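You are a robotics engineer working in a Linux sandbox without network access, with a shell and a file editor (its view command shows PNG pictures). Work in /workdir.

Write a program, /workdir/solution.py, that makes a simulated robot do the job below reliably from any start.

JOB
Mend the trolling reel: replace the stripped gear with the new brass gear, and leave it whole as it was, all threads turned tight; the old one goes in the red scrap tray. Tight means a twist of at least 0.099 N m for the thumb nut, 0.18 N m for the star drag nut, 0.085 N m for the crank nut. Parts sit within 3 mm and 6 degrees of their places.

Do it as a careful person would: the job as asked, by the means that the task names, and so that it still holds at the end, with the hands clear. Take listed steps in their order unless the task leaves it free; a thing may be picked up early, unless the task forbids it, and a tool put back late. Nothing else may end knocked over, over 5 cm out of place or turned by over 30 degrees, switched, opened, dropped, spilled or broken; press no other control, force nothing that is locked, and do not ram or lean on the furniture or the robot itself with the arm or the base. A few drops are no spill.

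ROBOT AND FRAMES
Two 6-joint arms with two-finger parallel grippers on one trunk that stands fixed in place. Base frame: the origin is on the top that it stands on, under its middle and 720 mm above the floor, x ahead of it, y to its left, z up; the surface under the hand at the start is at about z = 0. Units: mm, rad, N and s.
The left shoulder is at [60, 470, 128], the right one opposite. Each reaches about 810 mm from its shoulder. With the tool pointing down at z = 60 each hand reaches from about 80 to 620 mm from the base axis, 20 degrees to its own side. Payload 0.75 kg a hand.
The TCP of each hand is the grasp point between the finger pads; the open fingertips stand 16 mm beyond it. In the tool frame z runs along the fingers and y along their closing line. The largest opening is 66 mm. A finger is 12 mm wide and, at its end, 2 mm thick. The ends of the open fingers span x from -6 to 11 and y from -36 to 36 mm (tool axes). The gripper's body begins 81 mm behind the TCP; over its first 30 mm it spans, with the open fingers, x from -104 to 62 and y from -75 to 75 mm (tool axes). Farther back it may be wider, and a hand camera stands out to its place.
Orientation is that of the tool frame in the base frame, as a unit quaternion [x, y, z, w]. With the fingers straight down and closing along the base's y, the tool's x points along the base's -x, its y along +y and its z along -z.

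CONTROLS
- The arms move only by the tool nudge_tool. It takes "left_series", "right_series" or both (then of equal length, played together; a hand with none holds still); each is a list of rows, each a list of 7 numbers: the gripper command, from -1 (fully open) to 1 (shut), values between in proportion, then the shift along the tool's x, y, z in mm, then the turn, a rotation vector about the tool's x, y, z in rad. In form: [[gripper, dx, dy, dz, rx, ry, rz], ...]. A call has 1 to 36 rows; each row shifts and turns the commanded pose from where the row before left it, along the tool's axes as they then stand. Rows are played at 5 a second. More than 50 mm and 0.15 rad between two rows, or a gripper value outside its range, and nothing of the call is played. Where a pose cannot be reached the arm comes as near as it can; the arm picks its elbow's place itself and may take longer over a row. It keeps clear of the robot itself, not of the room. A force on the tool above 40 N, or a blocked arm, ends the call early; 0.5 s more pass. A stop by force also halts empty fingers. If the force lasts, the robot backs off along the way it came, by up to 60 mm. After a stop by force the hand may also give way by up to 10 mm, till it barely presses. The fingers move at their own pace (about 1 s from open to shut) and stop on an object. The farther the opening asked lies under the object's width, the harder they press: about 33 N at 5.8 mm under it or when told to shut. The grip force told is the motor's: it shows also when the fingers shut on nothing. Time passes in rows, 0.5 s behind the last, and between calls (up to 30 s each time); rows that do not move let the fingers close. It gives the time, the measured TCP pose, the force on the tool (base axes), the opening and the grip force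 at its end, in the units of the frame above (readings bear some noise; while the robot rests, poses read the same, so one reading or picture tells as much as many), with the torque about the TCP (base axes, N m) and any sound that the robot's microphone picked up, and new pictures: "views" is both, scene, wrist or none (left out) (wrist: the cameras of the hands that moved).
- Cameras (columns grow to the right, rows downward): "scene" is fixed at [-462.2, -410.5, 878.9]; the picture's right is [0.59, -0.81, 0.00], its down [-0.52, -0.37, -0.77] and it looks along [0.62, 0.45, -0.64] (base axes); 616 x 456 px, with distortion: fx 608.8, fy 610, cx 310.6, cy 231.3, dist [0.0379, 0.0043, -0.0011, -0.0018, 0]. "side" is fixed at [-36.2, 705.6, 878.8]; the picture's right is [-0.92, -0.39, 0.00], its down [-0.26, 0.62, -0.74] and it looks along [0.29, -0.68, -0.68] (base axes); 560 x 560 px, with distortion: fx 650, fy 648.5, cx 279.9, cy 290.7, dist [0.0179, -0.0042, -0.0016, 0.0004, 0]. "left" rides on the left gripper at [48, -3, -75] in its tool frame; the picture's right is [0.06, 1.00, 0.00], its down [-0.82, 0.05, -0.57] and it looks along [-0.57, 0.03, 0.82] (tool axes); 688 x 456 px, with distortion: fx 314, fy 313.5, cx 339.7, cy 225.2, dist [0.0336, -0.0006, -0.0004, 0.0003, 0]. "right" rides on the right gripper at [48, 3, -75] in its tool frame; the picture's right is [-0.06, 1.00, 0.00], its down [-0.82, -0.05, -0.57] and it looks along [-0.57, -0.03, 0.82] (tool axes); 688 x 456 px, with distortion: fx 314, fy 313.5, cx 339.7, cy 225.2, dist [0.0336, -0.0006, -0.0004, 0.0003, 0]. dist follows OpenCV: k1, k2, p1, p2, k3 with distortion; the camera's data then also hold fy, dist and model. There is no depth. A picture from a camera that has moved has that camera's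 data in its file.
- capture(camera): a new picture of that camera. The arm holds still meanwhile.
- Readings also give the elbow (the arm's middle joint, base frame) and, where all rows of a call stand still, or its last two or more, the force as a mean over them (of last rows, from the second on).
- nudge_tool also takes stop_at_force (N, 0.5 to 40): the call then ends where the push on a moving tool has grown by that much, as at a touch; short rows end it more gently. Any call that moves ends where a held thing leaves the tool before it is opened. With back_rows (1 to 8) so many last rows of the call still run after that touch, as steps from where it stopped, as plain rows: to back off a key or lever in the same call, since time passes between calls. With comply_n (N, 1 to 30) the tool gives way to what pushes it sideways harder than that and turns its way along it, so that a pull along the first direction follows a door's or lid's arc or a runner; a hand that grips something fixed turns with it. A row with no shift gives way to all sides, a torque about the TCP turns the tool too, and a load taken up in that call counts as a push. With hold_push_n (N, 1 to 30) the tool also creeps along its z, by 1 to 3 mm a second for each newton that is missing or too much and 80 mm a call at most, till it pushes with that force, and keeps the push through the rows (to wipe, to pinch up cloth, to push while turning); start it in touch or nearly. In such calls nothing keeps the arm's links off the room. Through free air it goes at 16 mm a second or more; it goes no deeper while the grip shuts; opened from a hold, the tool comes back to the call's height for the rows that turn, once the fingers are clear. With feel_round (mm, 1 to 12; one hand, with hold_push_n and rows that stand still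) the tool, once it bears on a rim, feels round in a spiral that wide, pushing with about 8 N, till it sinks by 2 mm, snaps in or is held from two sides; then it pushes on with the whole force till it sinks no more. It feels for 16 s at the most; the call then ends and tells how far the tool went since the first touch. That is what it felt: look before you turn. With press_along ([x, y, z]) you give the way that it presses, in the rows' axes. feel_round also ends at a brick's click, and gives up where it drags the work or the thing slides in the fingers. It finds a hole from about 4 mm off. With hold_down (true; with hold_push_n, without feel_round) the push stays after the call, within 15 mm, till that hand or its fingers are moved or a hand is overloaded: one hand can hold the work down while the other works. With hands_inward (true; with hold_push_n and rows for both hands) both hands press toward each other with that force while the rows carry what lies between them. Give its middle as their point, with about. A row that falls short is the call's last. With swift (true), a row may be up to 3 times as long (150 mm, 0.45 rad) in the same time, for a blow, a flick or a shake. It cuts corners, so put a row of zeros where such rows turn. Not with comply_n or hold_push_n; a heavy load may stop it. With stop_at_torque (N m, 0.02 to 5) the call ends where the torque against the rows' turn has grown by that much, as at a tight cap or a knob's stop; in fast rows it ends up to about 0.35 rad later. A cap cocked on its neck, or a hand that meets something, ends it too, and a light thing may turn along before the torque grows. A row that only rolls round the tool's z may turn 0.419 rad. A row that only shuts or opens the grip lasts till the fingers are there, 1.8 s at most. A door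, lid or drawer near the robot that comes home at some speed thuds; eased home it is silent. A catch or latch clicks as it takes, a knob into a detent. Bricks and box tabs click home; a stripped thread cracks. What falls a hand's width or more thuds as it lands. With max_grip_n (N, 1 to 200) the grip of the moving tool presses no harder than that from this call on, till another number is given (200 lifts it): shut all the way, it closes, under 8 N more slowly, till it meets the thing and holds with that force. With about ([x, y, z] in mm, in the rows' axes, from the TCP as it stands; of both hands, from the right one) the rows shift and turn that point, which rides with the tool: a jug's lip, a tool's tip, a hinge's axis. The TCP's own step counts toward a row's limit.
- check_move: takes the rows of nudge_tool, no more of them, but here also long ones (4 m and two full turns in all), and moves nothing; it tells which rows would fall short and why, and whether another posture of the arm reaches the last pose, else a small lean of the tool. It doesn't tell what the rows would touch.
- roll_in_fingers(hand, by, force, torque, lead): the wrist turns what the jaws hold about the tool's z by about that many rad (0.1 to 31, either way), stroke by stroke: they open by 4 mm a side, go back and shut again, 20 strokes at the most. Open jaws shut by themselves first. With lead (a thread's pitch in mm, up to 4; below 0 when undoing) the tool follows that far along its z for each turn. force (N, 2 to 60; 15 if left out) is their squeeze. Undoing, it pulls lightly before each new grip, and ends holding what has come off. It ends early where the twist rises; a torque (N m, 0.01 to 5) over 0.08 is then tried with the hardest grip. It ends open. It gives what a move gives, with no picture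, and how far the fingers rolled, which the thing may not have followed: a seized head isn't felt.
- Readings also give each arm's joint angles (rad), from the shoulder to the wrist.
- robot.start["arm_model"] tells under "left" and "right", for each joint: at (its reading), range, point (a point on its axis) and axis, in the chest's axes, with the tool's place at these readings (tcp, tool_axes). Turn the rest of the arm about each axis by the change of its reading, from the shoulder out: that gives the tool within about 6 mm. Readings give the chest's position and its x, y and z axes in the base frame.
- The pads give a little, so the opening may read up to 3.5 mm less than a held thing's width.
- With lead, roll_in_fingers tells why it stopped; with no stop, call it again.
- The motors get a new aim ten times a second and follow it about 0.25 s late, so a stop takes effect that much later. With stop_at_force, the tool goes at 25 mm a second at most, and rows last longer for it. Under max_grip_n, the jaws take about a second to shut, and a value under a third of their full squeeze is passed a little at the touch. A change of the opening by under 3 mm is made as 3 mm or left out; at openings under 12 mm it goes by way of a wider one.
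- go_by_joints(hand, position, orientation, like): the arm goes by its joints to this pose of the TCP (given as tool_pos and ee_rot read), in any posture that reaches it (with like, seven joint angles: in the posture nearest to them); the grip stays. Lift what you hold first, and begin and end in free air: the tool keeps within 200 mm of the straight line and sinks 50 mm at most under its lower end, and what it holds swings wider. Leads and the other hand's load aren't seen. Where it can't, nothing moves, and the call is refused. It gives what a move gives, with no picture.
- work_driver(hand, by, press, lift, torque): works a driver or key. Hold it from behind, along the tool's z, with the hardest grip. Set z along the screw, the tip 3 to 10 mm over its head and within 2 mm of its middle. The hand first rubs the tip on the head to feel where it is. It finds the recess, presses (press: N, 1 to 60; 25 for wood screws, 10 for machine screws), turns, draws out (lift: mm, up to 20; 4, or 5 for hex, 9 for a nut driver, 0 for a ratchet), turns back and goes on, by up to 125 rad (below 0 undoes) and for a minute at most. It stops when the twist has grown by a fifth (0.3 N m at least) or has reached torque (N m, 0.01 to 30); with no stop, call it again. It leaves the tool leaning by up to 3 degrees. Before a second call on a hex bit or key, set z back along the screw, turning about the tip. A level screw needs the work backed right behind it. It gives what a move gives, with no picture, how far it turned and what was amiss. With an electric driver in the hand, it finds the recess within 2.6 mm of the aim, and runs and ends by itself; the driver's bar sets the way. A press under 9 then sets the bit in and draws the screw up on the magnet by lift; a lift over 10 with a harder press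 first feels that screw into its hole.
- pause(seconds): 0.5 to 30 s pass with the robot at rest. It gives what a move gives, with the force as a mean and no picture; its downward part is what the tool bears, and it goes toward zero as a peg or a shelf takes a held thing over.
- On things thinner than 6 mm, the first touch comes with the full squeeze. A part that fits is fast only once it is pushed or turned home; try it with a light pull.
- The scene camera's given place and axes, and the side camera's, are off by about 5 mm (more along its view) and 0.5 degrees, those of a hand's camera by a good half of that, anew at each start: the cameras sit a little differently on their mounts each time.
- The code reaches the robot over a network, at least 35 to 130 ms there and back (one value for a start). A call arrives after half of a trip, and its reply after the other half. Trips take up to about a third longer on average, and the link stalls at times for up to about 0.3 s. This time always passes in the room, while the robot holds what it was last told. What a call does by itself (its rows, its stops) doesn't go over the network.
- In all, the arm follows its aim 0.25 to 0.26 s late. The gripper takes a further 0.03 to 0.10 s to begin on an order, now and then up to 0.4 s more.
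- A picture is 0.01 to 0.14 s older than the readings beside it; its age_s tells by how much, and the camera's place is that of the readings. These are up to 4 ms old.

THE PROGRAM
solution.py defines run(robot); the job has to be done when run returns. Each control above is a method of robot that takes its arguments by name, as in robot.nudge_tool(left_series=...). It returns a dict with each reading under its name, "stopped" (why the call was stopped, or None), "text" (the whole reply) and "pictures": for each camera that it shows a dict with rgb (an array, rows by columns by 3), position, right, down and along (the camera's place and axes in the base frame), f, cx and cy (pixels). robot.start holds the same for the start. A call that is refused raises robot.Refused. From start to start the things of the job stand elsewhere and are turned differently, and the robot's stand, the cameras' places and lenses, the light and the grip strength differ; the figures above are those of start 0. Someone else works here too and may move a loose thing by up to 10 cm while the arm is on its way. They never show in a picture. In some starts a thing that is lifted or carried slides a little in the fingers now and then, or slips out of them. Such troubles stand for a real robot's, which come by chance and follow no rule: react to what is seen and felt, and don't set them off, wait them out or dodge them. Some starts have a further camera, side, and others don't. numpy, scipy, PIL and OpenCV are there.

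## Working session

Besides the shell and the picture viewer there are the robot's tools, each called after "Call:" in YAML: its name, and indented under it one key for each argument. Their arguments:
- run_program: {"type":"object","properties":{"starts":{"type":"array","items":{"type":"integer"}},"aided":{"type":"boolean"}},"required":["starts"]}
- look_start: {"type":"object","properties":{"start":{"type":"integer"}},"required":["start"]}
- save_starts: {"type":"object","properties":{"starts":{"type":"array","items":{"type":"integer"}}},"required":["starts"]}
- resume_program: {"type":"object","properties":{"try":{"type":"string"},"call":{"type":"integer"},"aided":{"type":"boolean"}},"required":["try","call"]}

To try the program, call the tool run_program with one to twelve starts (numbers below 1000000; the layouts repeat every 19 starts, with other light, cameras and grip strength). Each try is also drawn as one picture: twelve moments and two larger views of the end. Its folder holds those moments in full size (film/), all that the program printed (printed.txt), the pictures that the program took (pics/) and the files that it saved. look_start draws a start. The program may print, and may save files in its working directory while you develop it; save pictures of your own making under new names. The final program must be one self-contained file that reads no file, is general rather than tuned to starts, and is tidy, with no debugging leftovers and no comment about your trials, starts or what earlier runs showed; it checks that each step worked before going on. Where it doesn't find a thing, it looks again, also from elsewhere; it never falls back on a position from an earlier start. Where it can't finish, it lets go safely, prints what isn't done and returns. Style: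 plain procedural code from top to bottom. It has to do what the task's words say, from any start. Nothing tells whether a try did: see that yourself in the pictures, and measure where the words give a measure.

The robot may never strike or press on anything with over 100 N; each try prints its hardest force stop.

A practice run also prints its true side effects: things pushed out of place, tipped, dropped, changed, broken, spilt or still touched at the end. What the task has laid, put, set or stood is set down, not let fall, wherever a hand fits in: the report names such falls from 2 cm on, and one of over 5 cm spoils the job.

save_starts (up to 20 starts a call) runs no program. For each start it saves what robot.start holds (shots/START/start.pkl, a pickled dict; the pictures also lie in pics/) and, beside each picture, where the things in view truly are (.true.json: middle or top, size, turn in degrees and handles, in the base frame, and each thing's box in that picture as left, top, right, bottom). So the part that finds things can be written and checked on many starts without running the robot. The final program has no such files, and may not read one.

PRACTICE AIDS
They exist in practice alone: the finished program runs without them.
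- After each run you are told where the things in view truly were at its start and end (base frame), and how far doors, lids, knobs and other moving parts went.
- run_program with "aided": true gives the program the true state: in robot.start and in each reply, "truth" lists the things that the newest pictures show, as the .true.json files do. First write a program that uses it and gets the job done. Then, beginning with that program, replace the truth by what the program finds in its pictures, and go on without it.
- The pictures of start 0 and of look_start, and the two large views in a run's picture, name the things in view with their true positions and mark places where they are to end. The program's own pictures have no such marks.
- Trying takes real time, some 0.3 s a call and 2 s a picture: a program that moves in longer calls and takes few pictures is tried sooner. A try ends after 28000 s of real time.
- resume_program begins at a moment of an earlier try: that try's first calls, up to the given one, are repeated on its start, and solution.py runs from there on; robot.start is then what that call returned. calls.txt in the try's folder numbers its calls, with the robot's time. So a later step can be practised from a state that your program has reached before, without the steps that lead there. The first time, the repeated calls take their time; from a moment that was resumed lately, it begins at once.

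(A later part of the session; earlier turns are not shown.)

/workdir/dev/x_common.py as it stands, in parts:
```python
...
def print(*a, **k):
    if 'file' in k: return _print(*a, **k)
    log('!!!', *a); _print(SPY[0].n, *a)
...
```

```bash
cd /workdir; cat > /tmp/t.py <<'EOF'
import os
for run,a,b in (('045_start1002',621,704),('045_start1002',704,800),('045_start1006',739,816),('045_start1003',621,712)):
    L=[l.split() for l in open(f'/workdir/runs/{run}/calls.txt') if l[0].isdigit()]
    t={int(l[0]):float(l[1]) for l in L}
    print(run,' '.join(('[%d]'%n if n%10==0 else '')+'%.1f'%(t[n]-t[n-1])+('p' if os.path.exists(f'/workdir/runs/{run}/pics/{n:03d}_right.json') else '') for n in range(a,b+1)));print()
EOF
python3 /tmp/t.py
```

```text
045_start1002 1.0p 1.9 1.0p 1.0 1.0 1.0 1.0 1.0 0.9 [630]1.0p 1.0 1.0 1.4 2.2 0.8 0.1p 1.4 2.0 5.2 [640]2.6 0.8 1.8 0.8 1.6 1.6 2.2 2.0 2.1 3.8 [650]6.8 0.8 2.5 1.6 1.8 2.1 0.8 1.9 6.8 1.4 [660]1.0 0.9 1.6 1.4 3.8 2.2 2.0 5.2 1.4 3.8 [670]1.6 2.1 2.0 4.8 1.4 3.8 1.6 2.0 6.0 1.4 [680]3.8 1.5 2.4 6.0 1.4 3.8 1.6 2.2 2.0 9.5 [690]5.8 1.3 3.8 2.2 2.0 10.4 1.4 1.1 1.5p 2.2 [700]2.0 1.0 1.0 1.0 0.9p

045_start1002 0.9p 1.0 1.0p 1.0 1.0 1.0 [710]0.9 1.0 1.0 1.4 1.0p 2.0 1.0 1.0 1.0 1.0p [720]0.9 1.0 1.0 1.0 1.1 1.0 1.0 1.4 2.0 1.0 [730]0.2 1.4 1.9 3.1 2.6 0.8 1.9 0.8 1.4 1.6 [740]2.2 2.0 2.2 3.8 6.4 0.8 1.8 1.6 1.6 2.2 [750]0.8 2.5 1.6 2.1 2.2 0.8 1.9 2.2 2.2 6.4 [760]1.4 1.0 1.0 1.6 1.4 3.4 0.8 1.8 2.2 2.0 [770]6.5 1.4 3.6 0.8 2.0 2.2 1.9 6.6 1.5 3.3 [780]0.8 1.8 1.9 5.4 1.4 3.4 0.8 2.3 2.2 2.0 [790]7.4 1.4 3.4 0.8 2.0p 2.0 11.8 3.8 1.4 3.4 [800]0.8p

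045_start1006 1.0p [740]1.0 1.0p 1.0 1.5 2.1 0.8 0.2 1.4 2.1 3.2p [750]2.6 0.8 1.8 0.9p 1.6 1.8 2.0 2.2 3.9 6.0 [760]0.8 2.5 1.6 2.2 2.2 0.8 1.9 1.8 6.8 1.4 [770]1.0 1.0 1.6 1.4 3.9 1.6 2.2 2.0 5.2 1.4 [780]3.8 1.6 2.2 2.0 4.8 1.4 3.8 1.7 2.0 6.4 [790]1.4 3.8 1.7 2.2 2.0 5.2 1.4 3.9 1.6 2.2 [800]8.2 8.0 1.4 3.8 1.6 2.0 9.6 1.4 1.0 1.6 [810]2.2p 1.0 1.0 1.0 1.0 1.0 1.6p

045_start1003 1.0p 1.0 1.0p 1.0 1.0 1.1 1.0 1.0 1.0 [630]1.0p 1.0 1.4 1.0 2.2 2.1 1.0 1.0 1.0 1.0p [640]1.0 1.4 2.0 0.8 0.2 1.5 2.2 2.8 2.6 0.8 [650]1.8 0.9 1.4 1.9 2.0 2.2 3.8 6.2 0.8 2.5 [660]1.6 2.2 0.8 2.0 6.8 1.4 1.0 1.0 1.6 1.4 [670]3.8 1.6 2.3 2.0 4.8 1.4 3.8 2.0 4.9 1.4 [680]3.8 2.2 2.2 2.2 2.2 2.0 4.9 1.4 3.8 1.6 [690]2.2 2.0 4.8 1.4 4.0 2.0 11.4 5.4 1.5 3.8 [700]2.2 2.2 2.2 2.0 12.3 1.4 1.0p 2.0 1.0 1.0 [710]1.1 1.0 1.0p
```

```bash
cd /workdir; ls; ls runs | tail -20; wc -l dev/p*.py
```

```text
__pycache__
dev
pics
runs
shots
solution.py
start0
tab.py
tmp
043_start121
043_start122
043_start123
044_start0
044_start9
045_start1000
045_start1001
045_start1002
045_start1003
045_start1004
045_start1005
045_start1006
045_start1007
045_start1008
045_start1009
045_start998
045_start999
046_start1002
046_start1004
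046_start1006
   65 dev/p10_geometry.py
   23 dev/p20_solids.py
   13 dev/p25_colours.py
   34 dev/p27_shapes.py
  236 dev/p30_vision.py
   78 dev/p32_search.py
   50 dev/p34_fingers.py
   46 dev/p40_arm.py
  280 dev/p42_motion.py
   46 dev/p44_look.py
   60 dev/p50_parts.py
  120 dev/p52_watch.py
   86 dev/p54_plan.py
   92 dev/p60_bench.py
  195 dev/p62_reel.py
  158 dev/p70_survey.py
  127 dev/p80_job.py
   13 dev/plot.py
 1722 total
```

```bash
cd /workdir; cat dev/p62_reel.py
```

```text
# ---------------------------------------------------------------------------------------------
# Taking parts off the reel and putting them back.
# ---------------------------------------------------------------------------------------------

# Aims to try, one after the other, for a part that doesn't go on its pin: along the tool's x and y, and in yaw.
NUDGES = ((0, 0, 0), (1.2, 0, 2), (-1.2, 0, -2), (0, 1, -3), (0, -1, 3))


def seat_height(part):
    return part["seat"][2, 3]


def grip_for(arm, part, wanted_roll):
    """The gripping pose for a part on the reel that is nearest to a wanted roll of the wrist."""
    part["pose"] = facing(arm, turned(part["pose"], part["seat_period"]), part["grip"], wanted_roll)
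    return part["pose"] @ part["grip"]


def aim_at(arm, job, part, wanted_roll):
    """grip_for, after a new look."""
    view = look(arm, job, part)
    if not part["round"]:
        sight_on_pin(view, job, part, [part["pose"][2, 3]])
    return grip_for(arm, part, wanted_roll)


def come_to(arm, job, part, wanted_roll):
    """Bring the open fingers from wherever they are round a part on the reel."""
    set_grip(arm, part["opening"])
    travel(arm, at_travel_height(grip_for(arm, part, wanted_roll)))
    settle(arm, over(part, aim_at(arm, job, part, wanted_roll), 6), 1.0, 2.0)
    settle(arm, aim_at(arm, job, part, wanted_roll), 0.7)
    settle(arm, aim_at(arm, job, part, wanted_roll), 0.5)


def stroke(arm, part, angle, pace=0.4, **options):
    """Turn a gripped nut with the wrist. False if the turn was stopped."""
    before = arm["joints"][5]
    done = roll(arm, angle, pace, **options)
    turn = arm["joints"][5] - before
    part["pose"] = raised(part["pose"] @ frame(yaw=-np.degrees(turn)), -part["pitch"] * turn / (2 * np.pi))
    part["pose"][2, 3] = np.clip(part["pose"][2, 3], seat_height(part), part["thread"])
    return done


def comes_away(arm):
    """Pull lightly on what the fingers hold."""
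    free = swing(arm, 9, 2) > 5
    ease(arm)
    return free


def shift_grip(arm, job, part, wanted_roll):
    """Open the fingers round a nut, so that the wrist springs to its command, and roll back for another stroke."""
    set_grip(arm, part["opening"])
    arm["command"][5] = arm["joints"][5]
    roll(arm, roll_for(arm, grip_for(arm, part, wanted_roll)) - arm["joints"][5])
    settle(arm, grip_for(arm, part, wanted_roll) if part["round"] else aim_at(arm, job, part, wanted_roll), 0.7, 1.5)


def unscrew(arm, job, part):
    for count in range(14):
        close_on(arm, part, 20 if count else 40)
        if stroke(arm, part, -ROLL_LIMIT - arm["joints"][5]):
            take_hold(arm, part)
            if comes_away(arm):
                set_grip(arm, 0)
                return
        part["place"], arm["load"] = "reel", None
        shift_grip(arm, job, part, ROLL_LIMIT)
    raise RuntimeError(f"the {part['name']} does not come off")


def draw_off(arm, job, part):
    """Lift the held part along its pin till it is clear of it."""
    for _ in range(12):
        pose = pose_held(arm)
        if pose[2, 3] > part["clear"] + 4:
            return
        aim = on_axis(job, part, min(pose[2, 3] + 20, part["clear"] + 10), yaw_of(pose))
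        move(arm, aim @ inverse(part["held"]), 4, free=False)
    raise RuntimeError(f"the {part['name']} sticks on its pin")


def take_off(arm, job, part):
    come_to(arm, job, part, ROLL_LIMIT if part["pitch"] else 0.0)
    if part["pitch"]:
        unscrew(arm, job, part)
    else:
        close_on(arm, part, 40)
        take_hold(arm, part)
    draw_off(arm, job, part)


def line_up(arm, job, part, pose):
    """Hold a part 4 mm over a pose on its pin, so that the shoulder alone can lower it there."""
    for _ in range(4):
        settle(arm, swung_up(arm, pose @ inverse(part["held"]), 4), 0.35, 0.8)
        if not inspect_held(arm, job, part):
            raise RuntimeError(f"the {part['name']} has shifted in the fingers")
        if miss(arm, swung_up(arm, pose @ inverse(part["held"]), 4))[0] < 0.6:
            return


def slide_down(arm, job, part, yaw, height):
    """Lower a part along its pin to a height; where it hangs up, shake it. False if it stays up."""
    hung = 0
    while pose_held(arm)[2, 3] > height + 1.2 and hung < 3:
        before = pose_held(arm)[2, 3]
        aim = max(before - 10, height - 3)
        move(arm, on_axis(job, part, aim, yaw) @ inverse(part["held"]), 2.5, free=False)
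        if pose_held(arm)[2, 3] > max(aim + 4, height + 1.2):
            swing(arm, -5)
            shake(arm, arm["command"], 2.0)
            ease(arm)
        hung = hung + 1 if pose_held(arm)[2, 3] > before - 2 else 0
    return pose_held(arm)[2, 3] < height + 4


def start_thread(arm, job, part):
    """Give a nut on its pin a first turn. True if it then holds against a pull."""
    part["pose"] = on_axis(job, part, part["thread"], yaw_of(pose_held(arm)))
    stroke(arm, part, ROLL_LIMIT - arm["joints"][5], 0.2)
    return not comes_away(arm)


def put_on(arm, job, part):
    """Bring the held part down its pin: a nut till its thread has taken, another to its seat. Ends open."""
    seat = facing(arm, turned(job["reel"] @ part["seat"], part["seat_period"]), inverse(part["held"]),
                  -ROLL_LIMIT if part["pitch"] else 0.0)
    yaw, guided, stop = yaw_of(seat), part["gate"] < part["clear"], part.get("thread", seat_height(part))
    travel(arm, at_travel_height(seat @ inverse(part["held"])))
    inspect_held(arm, job, part)
    settle(arm, on_axis(job, part, part["clear"] + 14, yaw) @ inverse(part["held"]), 2.0, 2.0)
    if guided:
        line_up(arm, job, part, on_axis(job, part, part["clear"], yaw))
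        slide_down(arm, job, part, yaw, part["gate"] + 6)
    for x, y, turn in NUDGES:
        shift = frame(tool_pose(arm)[:3, :2] @ (x, y))
        line_up(arm, job, part, shift @ on_axis(job, part, part["gate"], yaw + turn))
        if swing(arm, -10) < -9 and not guided:
            swing(arm, -4)
        down = not guided or slide_down(arm, job, part, yaw + turn, stop)
        if down and (not part["pitch"] or start_thread(arm, job, part)):
            let_go(arm, part, "reel")
            part["pose"] = on_axis(job, part, stop - part["pitch"], yaw_of(part["pose"]))
            return
        swing(arm, 5)
    raise RuntimeError(f"the {part['name']} does not go on")


def tighten(arm, job, part):
    """Turn a nut in small steps with the hardest grip, taken anew now and then. True once it has its twist."""
    for count in range(7):
        shift_grip(arm, job, part, min(arm["joints"][5], ROLL_LIMIT - 1.1))
        close_on(arm, part, 200)
        twists = []
        for _ in range(12):
            stroke(arm, part, 0.025)
            twists.append(twist_read(arm) - arm["friction"])
            if len(twists) >= 4 and np.mean(twists[-4:]) > part["twist"]:
                ease(arm)
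                return True
        if count and np.mean(twists) < 0.04:
            break
    return False


def screw_down(arm, job, part):
    """Run a nut that the fingers are round down its thread, slowly near its seat, and tighten it."""
    for _ in range(16):
        shift_grip(arm, job, part, -ROLL_LIMIT)
        force, pace = (200, 0.1) if part["pose"][2, 3] < seat_height(part) + 2.3 * part["pitch"] else (25, 0.3)
        close_on(arm, part, force)
        runs_on = stroke(arm, part, ROLL_LIMIT - arm["joints"][5], pace, stop_at_torque=0.08, stop_at_force=25)
        if not runs_on and tighten(arm, job, part):
            set_grip(arm, part["opening"])
            return
    raise RuntimeError(f"the {part['name']} does not come tight")


def check_seated(arm, job, part):
    """Rise from a part on the reel and see that it sits in its place."""
    move(arm, over(part, tool_pose(arm), 6), 6)
    seat = job["reel"] @ part["seat"]
    if not sight_on_pin(look(arm, job, part), job, part, seat[2, 3] + np.arange(0, 12, 2)):
        part["place"] = "lost"
        raise RuntimeError(f"the {part['name']} does not show on the reel")
    if part["pose"][2, 3] > seat[2, 3] + 2.5:
        raise RuntimeError(f"the {part['name']} is not down on its seat")
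    if not (part["pitch"] or part["round"]) and abs(wrap(yaw_of(part["pose"]) - yaw_of(seat), part["period"])) > 4.5:
        raise RuntimeError(f"the {part['name']} sits askew")
    part["pose"] = on_axis(job, part, seat[2, 3], yaw_of(part["pose"]))
```

```bash
cd /workdir; cat dev/p40_arm.py dev/p42_motion.py dev/p44_look.py
```

```text
# ---------------------------------------------------------------------------------------------
# The arm's kinematics, in its six moving joints (rad).
# ---------------------------------------------------------------------------------------------


def make_chain(start, hand):
    model = start["arm_model"][hand]
    moving = [k for k, axis in enumerate(model["axis"]) if length(axis) > 0.5]
    chest = frame(start["chest position"], axes=np.array(start["chest axes"]).T)
    tool = twist(untwist(chest @ frame(model["tcp"], axes=np.array(model["tool_axes"]).T)))
    points, axes = carry(chest, model["point"])[moving], np.array(model["axis"])[moving] @ chest[:3, :3].T
    points[5], axes[5] = tool[:3, 3], tool[:3, 2] * np.sign(axes[5] @ tool[:3, 2])
    return {"moving": moving, "at": np.array(model["at"])[moving], "range": np.array(model["range"])[moving],
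            "points": points, "axes": axes / np.linalg.norm(axes, axis=1, keepdims=True), "tool": tool}


def forward(chain, joints):
    """The tool's pose, and its Jacobian (shift of the TCP and turn, base axes)."""
    turns = Rotation.from_rotvec(chain["axes"] * (joints - chain["at"])[:, None]).as_matrix()
    pose, points, axes = np.eye(4), [], []
    for turn, point, axis in zip(turns, chain["points"], chain["axes"]):
        points.append(carry(pose, point))
        axes.append(pose[:3, :3] @ axis)
        pose = pose @ frame(point - turn @ point, axes=turn)
    pose = pose @ chain["tool"]
    return pose, np.vstack([np.cross(axes, pose[:3, 3] - points).T, np.transpose(axes)])


def gap_between(pose, goal):
    """Shift and turn (base axes) that take a pose to another."""
    return np.r_[goal[:3, 3] - pose[:3, 3], Rotation.from_matrix(goal[:3, :3] @ pose[:3, :3].T).as_rotvec()]


def joints_for(chain, goal, near):
    """The joint angles next to given ones that put the tool at a pose, or as close as they can."""
    joints, scale = np.array(near, float), np.array([1, 1, 1, 200, 200, 200])
    for _ in range(40):
        pose, jacobian = forward(chain, joints)
        error, jacobian = gap_between(pose, goal) * scale, jacobian * scale[:, None]
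        if length(error) < 0.005:
            break
        step = np.linalg.solve(jacobian.T @ jacobian + np.eye(6) * 4, jacobian.T @ error)
        joints += step / max(1.0, length(step) / 0.4)
    return joints


# ---------------------------------------------------------------------------------------------
# Moving. An arm's record holds its read joints, the command that it follows, and its estimated
# errors: of the joints (a lasting part, and one that changes with the posture), of the base's
# place and of the camera's mount. Goals are true poses. A joint sticks while its command leads
# it by less than its slack; so it is commanded past its goal by that much, and afterwards back
# to where it is at ease.
# ---------------------------------------------------------------------------------------------

DOWN = np.diag([-1.0, 1.0, -1.0, 1.0])
FULL_OPENING = 66.0
FINGERTIPS = frame((0, 0, 16))
ROLL_LIMIT = 2.92
TRAVEL_HEIGHT = 212.0
SAG = np.array([0, -0.012, 0, 0, 0, 0])
SLACK = np.array([3.0, 18.0, 6.0, 2.5, 3.0, 3.5]) / 1000
POSTURE_ERROR = np.radians([0.2, 0.25, 0.25, 0.25, 0.3, 0.4])
ERRORS = np.r_[np.radians([2.0, 1.5, 1.5, 3.0, 3.0, 4.0]), POSTURE_ERROR, 8, 8, 0.5, spread(0.3, 0.35)]
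SHOULDER, WRIST, ROLL = np.eye(6)[1], np.eye(6)[3] + np.eye(6)[4], np.eye(6)[5]


def tips_at(position, yaw):
    """The tool's pose when it points down with its fingertips at a position."""
    return frame(position, yaw) @ DOWN @ inverse(FINGERTIPS)


def leaning(tool, angle):
    """A pose of the tool, tipped about the line between its fingertips (rad; above 0, the camera's side goes up)."""
    return tool @ FINGERTIPS @ twist([0, 0, 0, 0, angle, 0]) @ inverse(FINGERTIPS)


def make_arm(robot, hand):
    arm = {"robot": robot, "hand": hand, "chain": make_chain(robot.start, hand), "grip": -1.0, "mount": None,
           "bench": None, "load": None, "errors": np.zeros(21), "doubt": np.diag(ERRORS ** 2), "slack": SLACK}
    take_readings(arm, robot.start)
    arm["command"] = at_ease(arm)
    return arm


def take_readings(arm, reply):
    """The joint angles are those that agree best with all the rounded readings."""
    hand, chain = arm["hand"], arm["chain"]
    angles = np.array(reply[hand + "_joint angles"])[chain["moving"]]
    read = frame(reply[hand + "_tool_pos"], axes=Rotation.from_quat(reply[hand + "_ee_rot"]).as_matrix())
    pose, jacobian = forward(chain, angles)
    weights = np.repeat([0.02, 1.0], 3)
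    slopes = jacobian * weights[:, None]
    joints = angles + np.linalg.solve(slopes.T @ slopes + np.eye(6), slopes.T @ (gap_between(pose, read) * weights))
    moved = length((joints - arm.get("joints", joints)) * (1, 1, 1, 1, 1, 0.15))
    keep = np.repeat([1.0, np.exp(-moved / 0.6), 1.0], [6, 6, 9])
    arm["errors"] *= keep
    arm["doubt"] = arm["doubt"] * np.outer(keep, keep) + np.diag((1 - keep ** 2) * ERRORS ** 2)
    arm.update(joints=joints, reply=reply, width=reply[hand + "_width"], squeeze=reply[hand + "_finger_force"])


def joint_errors(arm):
    return arm["errors"][:6] + arm["errors"][6:12]


def tool_pose(arm):
    """The tool's true pose."""
    return frame(arm["errors"][12:15]) @ forward(arm["chain"], arm["joints"] + joint_errors(arm))[0]


def tips_of(arm):
    return (tool_pose(arm) @ FINGERTIPS)[:3, 3]


def joints_at(arm, goal, near=None):
    """What the joints read when the tool truly is at a pose."""
    errors, goal = joint_errors(arm), frame(-arm["errors"][12:15]) @ goal
    return joints_for(arm["chain"], goal, (arm["joints"] if near is None else near) + errors) - errors


def at_ease(arm, joints=None):
    """The command under which the joints rest where they are."""
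    return (arm["joints"] if joints is None else joints) + SAG


def row_between(arm, before, after):
    step = inverse(forward(arm["chain"], before)[0]) @ forward(arm["chain"], after)[0]
    return [arm["grip"], *np.round(untwist(step), 6).tolist()]


def play(arm, commands, **options):
    """Command the joints through the given angles, a row each or more if need be. False if the arm was stopped."""
    steps = [arm["command"]]
    for command in commands:
        command = np.clip(command, *(arm["chain"]["range"] * 0.99).T)
        row = row_between(arm, steps[-1], command)
        count = 1 + int(max(length(row[1:4]) / 45, length(row[4:]) / (0.14 if any(row[1:6]) else 0.41)))
        steps += list(np.linspace(steps[-1], command, count + 1)[1:])
    for first in range(0, len(steps) - 1, 36):
        part = steps[first:first + 37]
        rows = [row_between(arm, before, after) for before, after in zip(part, part[1:])]
        reply = arm["robot"].nudge_tool(**{arm["hand"] + "_series": rows}, **options)
        take_readings(arm, reply)
        arm["stopped"] = reply["stopped"] or ("out of reach" if "out of reach" in reply["text"] else None)
        arm["command"] = np.array(arm["joints"] if arm["stopped"] else part[-1])
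        if arm["load"] and arm["width"] < arm["load"]["width"] / 2:
            name, arm["load"] = arm["load"]["name"], None
            raise RuntimeError(f"the {name} has slipped out of the fingers")
        if arm["stopped"]:
            return False
    return True


def roll_for(arm, goal):
    """What the last joint reads (rad) when the tool points down in a pose."""
    out = goal[:2, 3] - arm["chain"]["points"][0, :2]
    turn = np.radians(yaw_of(goal @ DOWN)) - np.arctan2(out[1], out[0])
    return wrap(turn * np.sign(arm["chain"]["axes"][5, 2]) - joint_errors(arm)[5], 2 * np.pi)


def ceiling(arm, place, along=(0, 0, -1)):
    """The greatest height over a place that the TCP reaches with the tool pointing along a direction."""
    shoulder, elbow, _, wrist, tcp = arm["chain"]["points"][1:]
    reach = length(elbow - shoulder) + length(wrist - elbow) - 10
    middle = shoulder + length(tcp - wrist) * np.array(along)
    return middle[2] + np.sqrt(max(0.0, reach ** 2 - length(place[:2] - middle[:2]) ** 2))


def straight_path(arm, goal, pace=25.0, lowest=-np.inf):
    """Joint readings along the straight way to a pose, pace mm apart, at a lowest height where the arm reaches
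    that. The wrist rolls within its range."""
    start, near, path = tool_pose(arm), arm["joints"], []
    roll = roll_for(arm, goal)
    roll += wrap(joints_at(arm, goal, np.r_[near[:5], roll])[5] - roll, 2 * np.pi)
    level = goal @ twist([0, 0, 0, 0, 0, -np.radians(yaw_of(inverse(start) @ goal))])
    gap = gap_between(start, level)
    count = int(np.ceil(max(1e-6, length(gap[:3]) / pace, length(gap[3:]) / 0.1, abs(roll - near[5]) / 0.11)))
    for share in np.arange(1, count + 1) / count:
        step = twist(gap * share)
        place, axes = start[:3, 3] + step[:3, 3], step[:3, :3] @ start[:3, :3]
        place[2] = min(max(place[2], lowest), ceiling(arm, place, axes[:, 2]))
        near = joints_at(arm, frame(place, axes=axes), near)
        path.append(np.r_[near[:5], arm["joints"][5] + (roll - arm["joints"][5]) * share])
    return path


def follow(arm, path, free=True, **options):
    """Take the joints along a path. In free air, what they lag at its end corrects their slack and command."""
    path = np.array([arm["joints"], *path])
    ways = np.sign(np.diff(path, axis=0)) * (np.ptp(path, axis=0) > 0.0007)
    commands = list(at_ease(arm, path[1:]) + ways * arm["slack"])
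    if not play(arm, commands + commands[-1:] * 3 + [at_ease(arm, path[-1])], **options):
        return False
    if free:
        short = np.clip(path[-1] - arm["joints"], -0.02, 0.02) * np.abs(ways[-1])
        share = 0.0 if length(path[-1, :5] - path[0, :5]) > 0.15 else 0.225
        arm["slack"] = np.clip(arm["slack"] + share * short * ways[-1], SLACK * 0.5, SLACK * 1.75)
        arm["command"] -= (0.8 - share) * short
    return True


def move(arm, goal, pace=25.0, free=True, lowest=-np.inf):
    """Go straight to a pose; with a load, gently."""
    if not follow(arm, straight_path(arm, goal, min(pace, 14.0) if arm["load"] else pace, lowest), free):
        raise RuntimeError(f"the {arm['hand']} arm was stopped: {arm['stopped']}")


def raised(pose, height):
    return frame((0, 0, height)) @ pose


def at_travel_height(pose):
    return raised(pose, max(0.0, TRAVEL_HEIGHT - pose[2, 3]))


def travel(arm, goal):
    """Go up, across above the reel, and down to a pose."""
    here = tool_pose(arm)
    if length(goal[:2, 3] - here[:2, 3]) > 20:
        if here[2, 3] < TRAVEL_HEIGHT - 10:
            move(arm, at_travel_height(here))
        move(arm, at_travel_height(goal), lowest=TRAVEL_HEIGHT - 10)
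        if goal[2, 3] > TRAVEL_HEIGHT - 1:
            return
    move(arm, goal)


def in_reach(arm, goal):
    """Whether the arm can come down to a pose with its wrist bent and, as the robot says, without meeting itself."""
    top = min(TRAVEL_HEIGHT, ceiling(arm, goal[:3, 3], goal[:3, 2]))
    above = straight_path(arm, raised(goal, top - goal[2, 3]), 500)[-1]
    steps = [*np.linspace(arm["command"], above, 4), joints_at(arm, goal, above)]
    if top < 110 or steps[-1][4] < 0.4 or max(abs(above[5]), abs(steps[-1][5])) > ROLL_LIMIT + 0.05:
        return False
    rows = [[-1.0, *row_between(arm, before, after)[1:]] for before, after in zip(steps, steps[1:])]
    return "short" not in arm["robot"].check_move(**{arm["hand"] + "_series": rows})["text"]


def miss(arm, goal):
    """How far the fingertips are from where a pose would have them: sideways and in height (mm), and in angle."""
    gap = (goal @ FINGERTIPS)[:3, 3] - tips_of(arm)
    return length(gap[:2]), abs(gap[2]), float(np.degrees(length(gap_between(tool_pose(arm), goal)[3:])))


def shake(arm, command, size=1.0):
    """End on a command by a dying swing of the wrist, which shakes its joints loose."""
    play(arm, [command + WRIST * swing * size / 1000 for swing in (-13, 11, -9, 8, -6, 4, -2, 0)])


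def trim(arm, goal):
    """Shift the fingertips sideways with the wrist alone."""
    pose, jacobian = forward(arm["chain"], arm["joints"] + joint_errors(arm))
    slopes = jacobian[:2, 3:5] + np.cross(jacobian[3:, 3:5].T, pose[:3, :3] @ FINGERTIPS[:3, 3]).T[:2]
    step = np.linalg.lstsq(slopes, (goal @ FINGERTIPS)[:2, 3] - tips_of(arm)[:2], rcond=None)[0]
    shake(arm, np.r_[at_ease(arm)[:3], arm["command"][3:5] + step * 0.75, arm["command"][5]])


def settle(arm, goal, within=0.45, height=1.0):
    """Go to a pose in free air, and trim until the readings say that the tool is there."""
    for count in range(10):
        off = np.array(miss(arm, goal)) / (1 + 0.1 * count)
        if off[0] > 2.5 or off[1] > height or off[2] > 1.2:
            move(arm, goal, 20.0)
        elif off[0] > within:
            trim(arm, goal)
        else:
            return


def swing_for(arm, joints, height):
    """The turn of the shoulder alone that lifts the tool by a height."""
    return SHOULDER * height / forward(arm["chain"], joints)[1][2, 1]


def swung_up(arm, goal, height):
    """The pose from which the shoulder alone brings the tool down to a goal."""
    joints = straight_path(arm, goal, 500)[-1] + joint_errors(arm)
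    return frame(arm["errors"][12:15]) @ forward(arm["chain"], joints + swing_for(arm, joints, height))[0]


def swing(arm, height, rows=4):
    """Lift the tool, or lower it, by the shoulder alone, while the other joints stick. Returns how far it went."""
    before, turn = tips_of(arm)[2], swing_for(arm, arm["joints"], height)
    command = at_ease(arm) + np.sign(turn) * arm["slack"]
    play(arm, [command + turn * min(1, (k + 1) / rows) for k in range(rows + 2)])
    return tips_of(arm)[2] - before


def touch_down(arm, goal):
    """Lower the hand to about a pose in small steps, till it or its load bears on something."""
    step = 0.007 * length(goal[:2, 3] - arm["chain"]["points"][1, :2])
    for height in np.arange(1, -9, -step):
        before, aim = tips_of(arm)[2], raised(goal, height)
        move(arm, aim, 2.5, free=False)
        if tips_of(arm)[2] > max(before - 0.4 * step, (aim @ FINGERTIPS)[2, 3] + 0.6 * step):
            return


def ease(arm):
    play(arm, [at_ease(arm)] * 2)


def set_grip(arm, opening, force=40):
    arm["grip"] = float(np.clip(1 - 2 * opening / FULL_OPENING, -1, 1))
    play(arm, [at_ease(arm)] * (4 if opening else 7), max_grip_n=force)


def roll(arm, angle, pace=0.4, **options):
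    """Turn the last joint by an angle (rad; the right hand's is clockwise from above) and leave the others be."""
    count = int(np.ceil(abs(angle) / pace + 1e-9))
    return play(arm, [arm["command"] + ROLL * angle * min(k + 1, count) / count for k in range(count + 1)], **options)


def twist_read(arm):
    """The torque (N m) against a clockwise turn of a hand that points down."""
    return arm["reply"][arm["hand"] + "_ft_torque"][2]


def wrist_friction(arm):
    """What the torque reads while the empty hand turns in small steps."""
    twists = []
    for _ in range(16):
        roll(arm, 0.025)
        twists.append(twist_read(arm))
    return float(np.mean(twists[1:]))


# ---------------------------------------------------------------------------------------------
# Looking from a hand, and calibrating its arm on what it sees.
# ---------------------------------------------------------------------------------------------


def camera_mount(arm):
    return FINGERTIPS @ twist(arm["errors"][15:]) @ inverse(FINGERTIPS) @ arm["mount"]


def hand_view(arm):
    """A new picture of a hand's camera, with the camera's estimated true pose."""
    play(arm, [arm["command"]], views="wrist")
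    view = make_view(arm["reply"]["pictures"][arm["hand"]], tool_pose(arm) @ camera_mount(arm), arm["bench"])
    view["blind"] = finger_mask(view, arm["mount"], arm["width"])
    return view


def error_slopes(arm, pivot):
    """How the camera, taken as turning about a pivot, moves with each of the arm's errors."""
    tool, tips = tool_pose(arm), tips_of(arm)
    joints, mount = forward(arm["chain"], arm["joints"] + joint_errors(arm))[1], np.kron(np.eye(2), tool[:3, :3])
    joints[:3] += np.cross(joints[3:].T, pivot - tool[:3, 3]).T
    mount[:3] += np.cross(mount[3:].T, pivot - tips).T
    return np.hstack([joints, joints, np.eye(6)[:, :3], mount])


def correct(arm, view, pivot, motion, covariance):
    """Kalman step on the arm's errors: fixed things appear in a view as if they had made a motion."""
    slopes = error_slopes(arm, pivot[:3, 3])
    gain = arm["doubt"] @ slopes.T @ np.linalg.inv(slopes @ arm["doubt"] @ slopes.T + covariance)
    arm["errors"] += gain @ gap_between(pivot, inverse(motion) @ pivot)
    arm["doubt"] -= gain @ slopes @ arm["doubt"]
    view["pose"] = tool_pose(arm) @ camera_mount(arm)


def calibrate(arm, view, landmarks, others, pivot):
    """Correct the arm's errors, and the view's pose, by the edges of fixed things. False if they don't show."""
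    slopes = error_slopes(arm, pivot[:3, 3])
    sigma = np.sqrt(np.diag(slopes @ arm["doubt"] @ slopes.T)) * 1.5 + spread(1.0, 0.4)
    fit = fit_solids(view, landmarks, others, pivot, sigma, (20, 12, 6, 3, 2) if sigma[:3].max() > 7 else (10, 5, 3, 2))
    if fit["share"] < 0.5 or fit["matched"] < 40:
        return False
    correct(arm, view, pivot, fit["motion"], fit["covariance"] * 4 + np.diag(spread(0.1, 0.1) ** 2))
    return True
```

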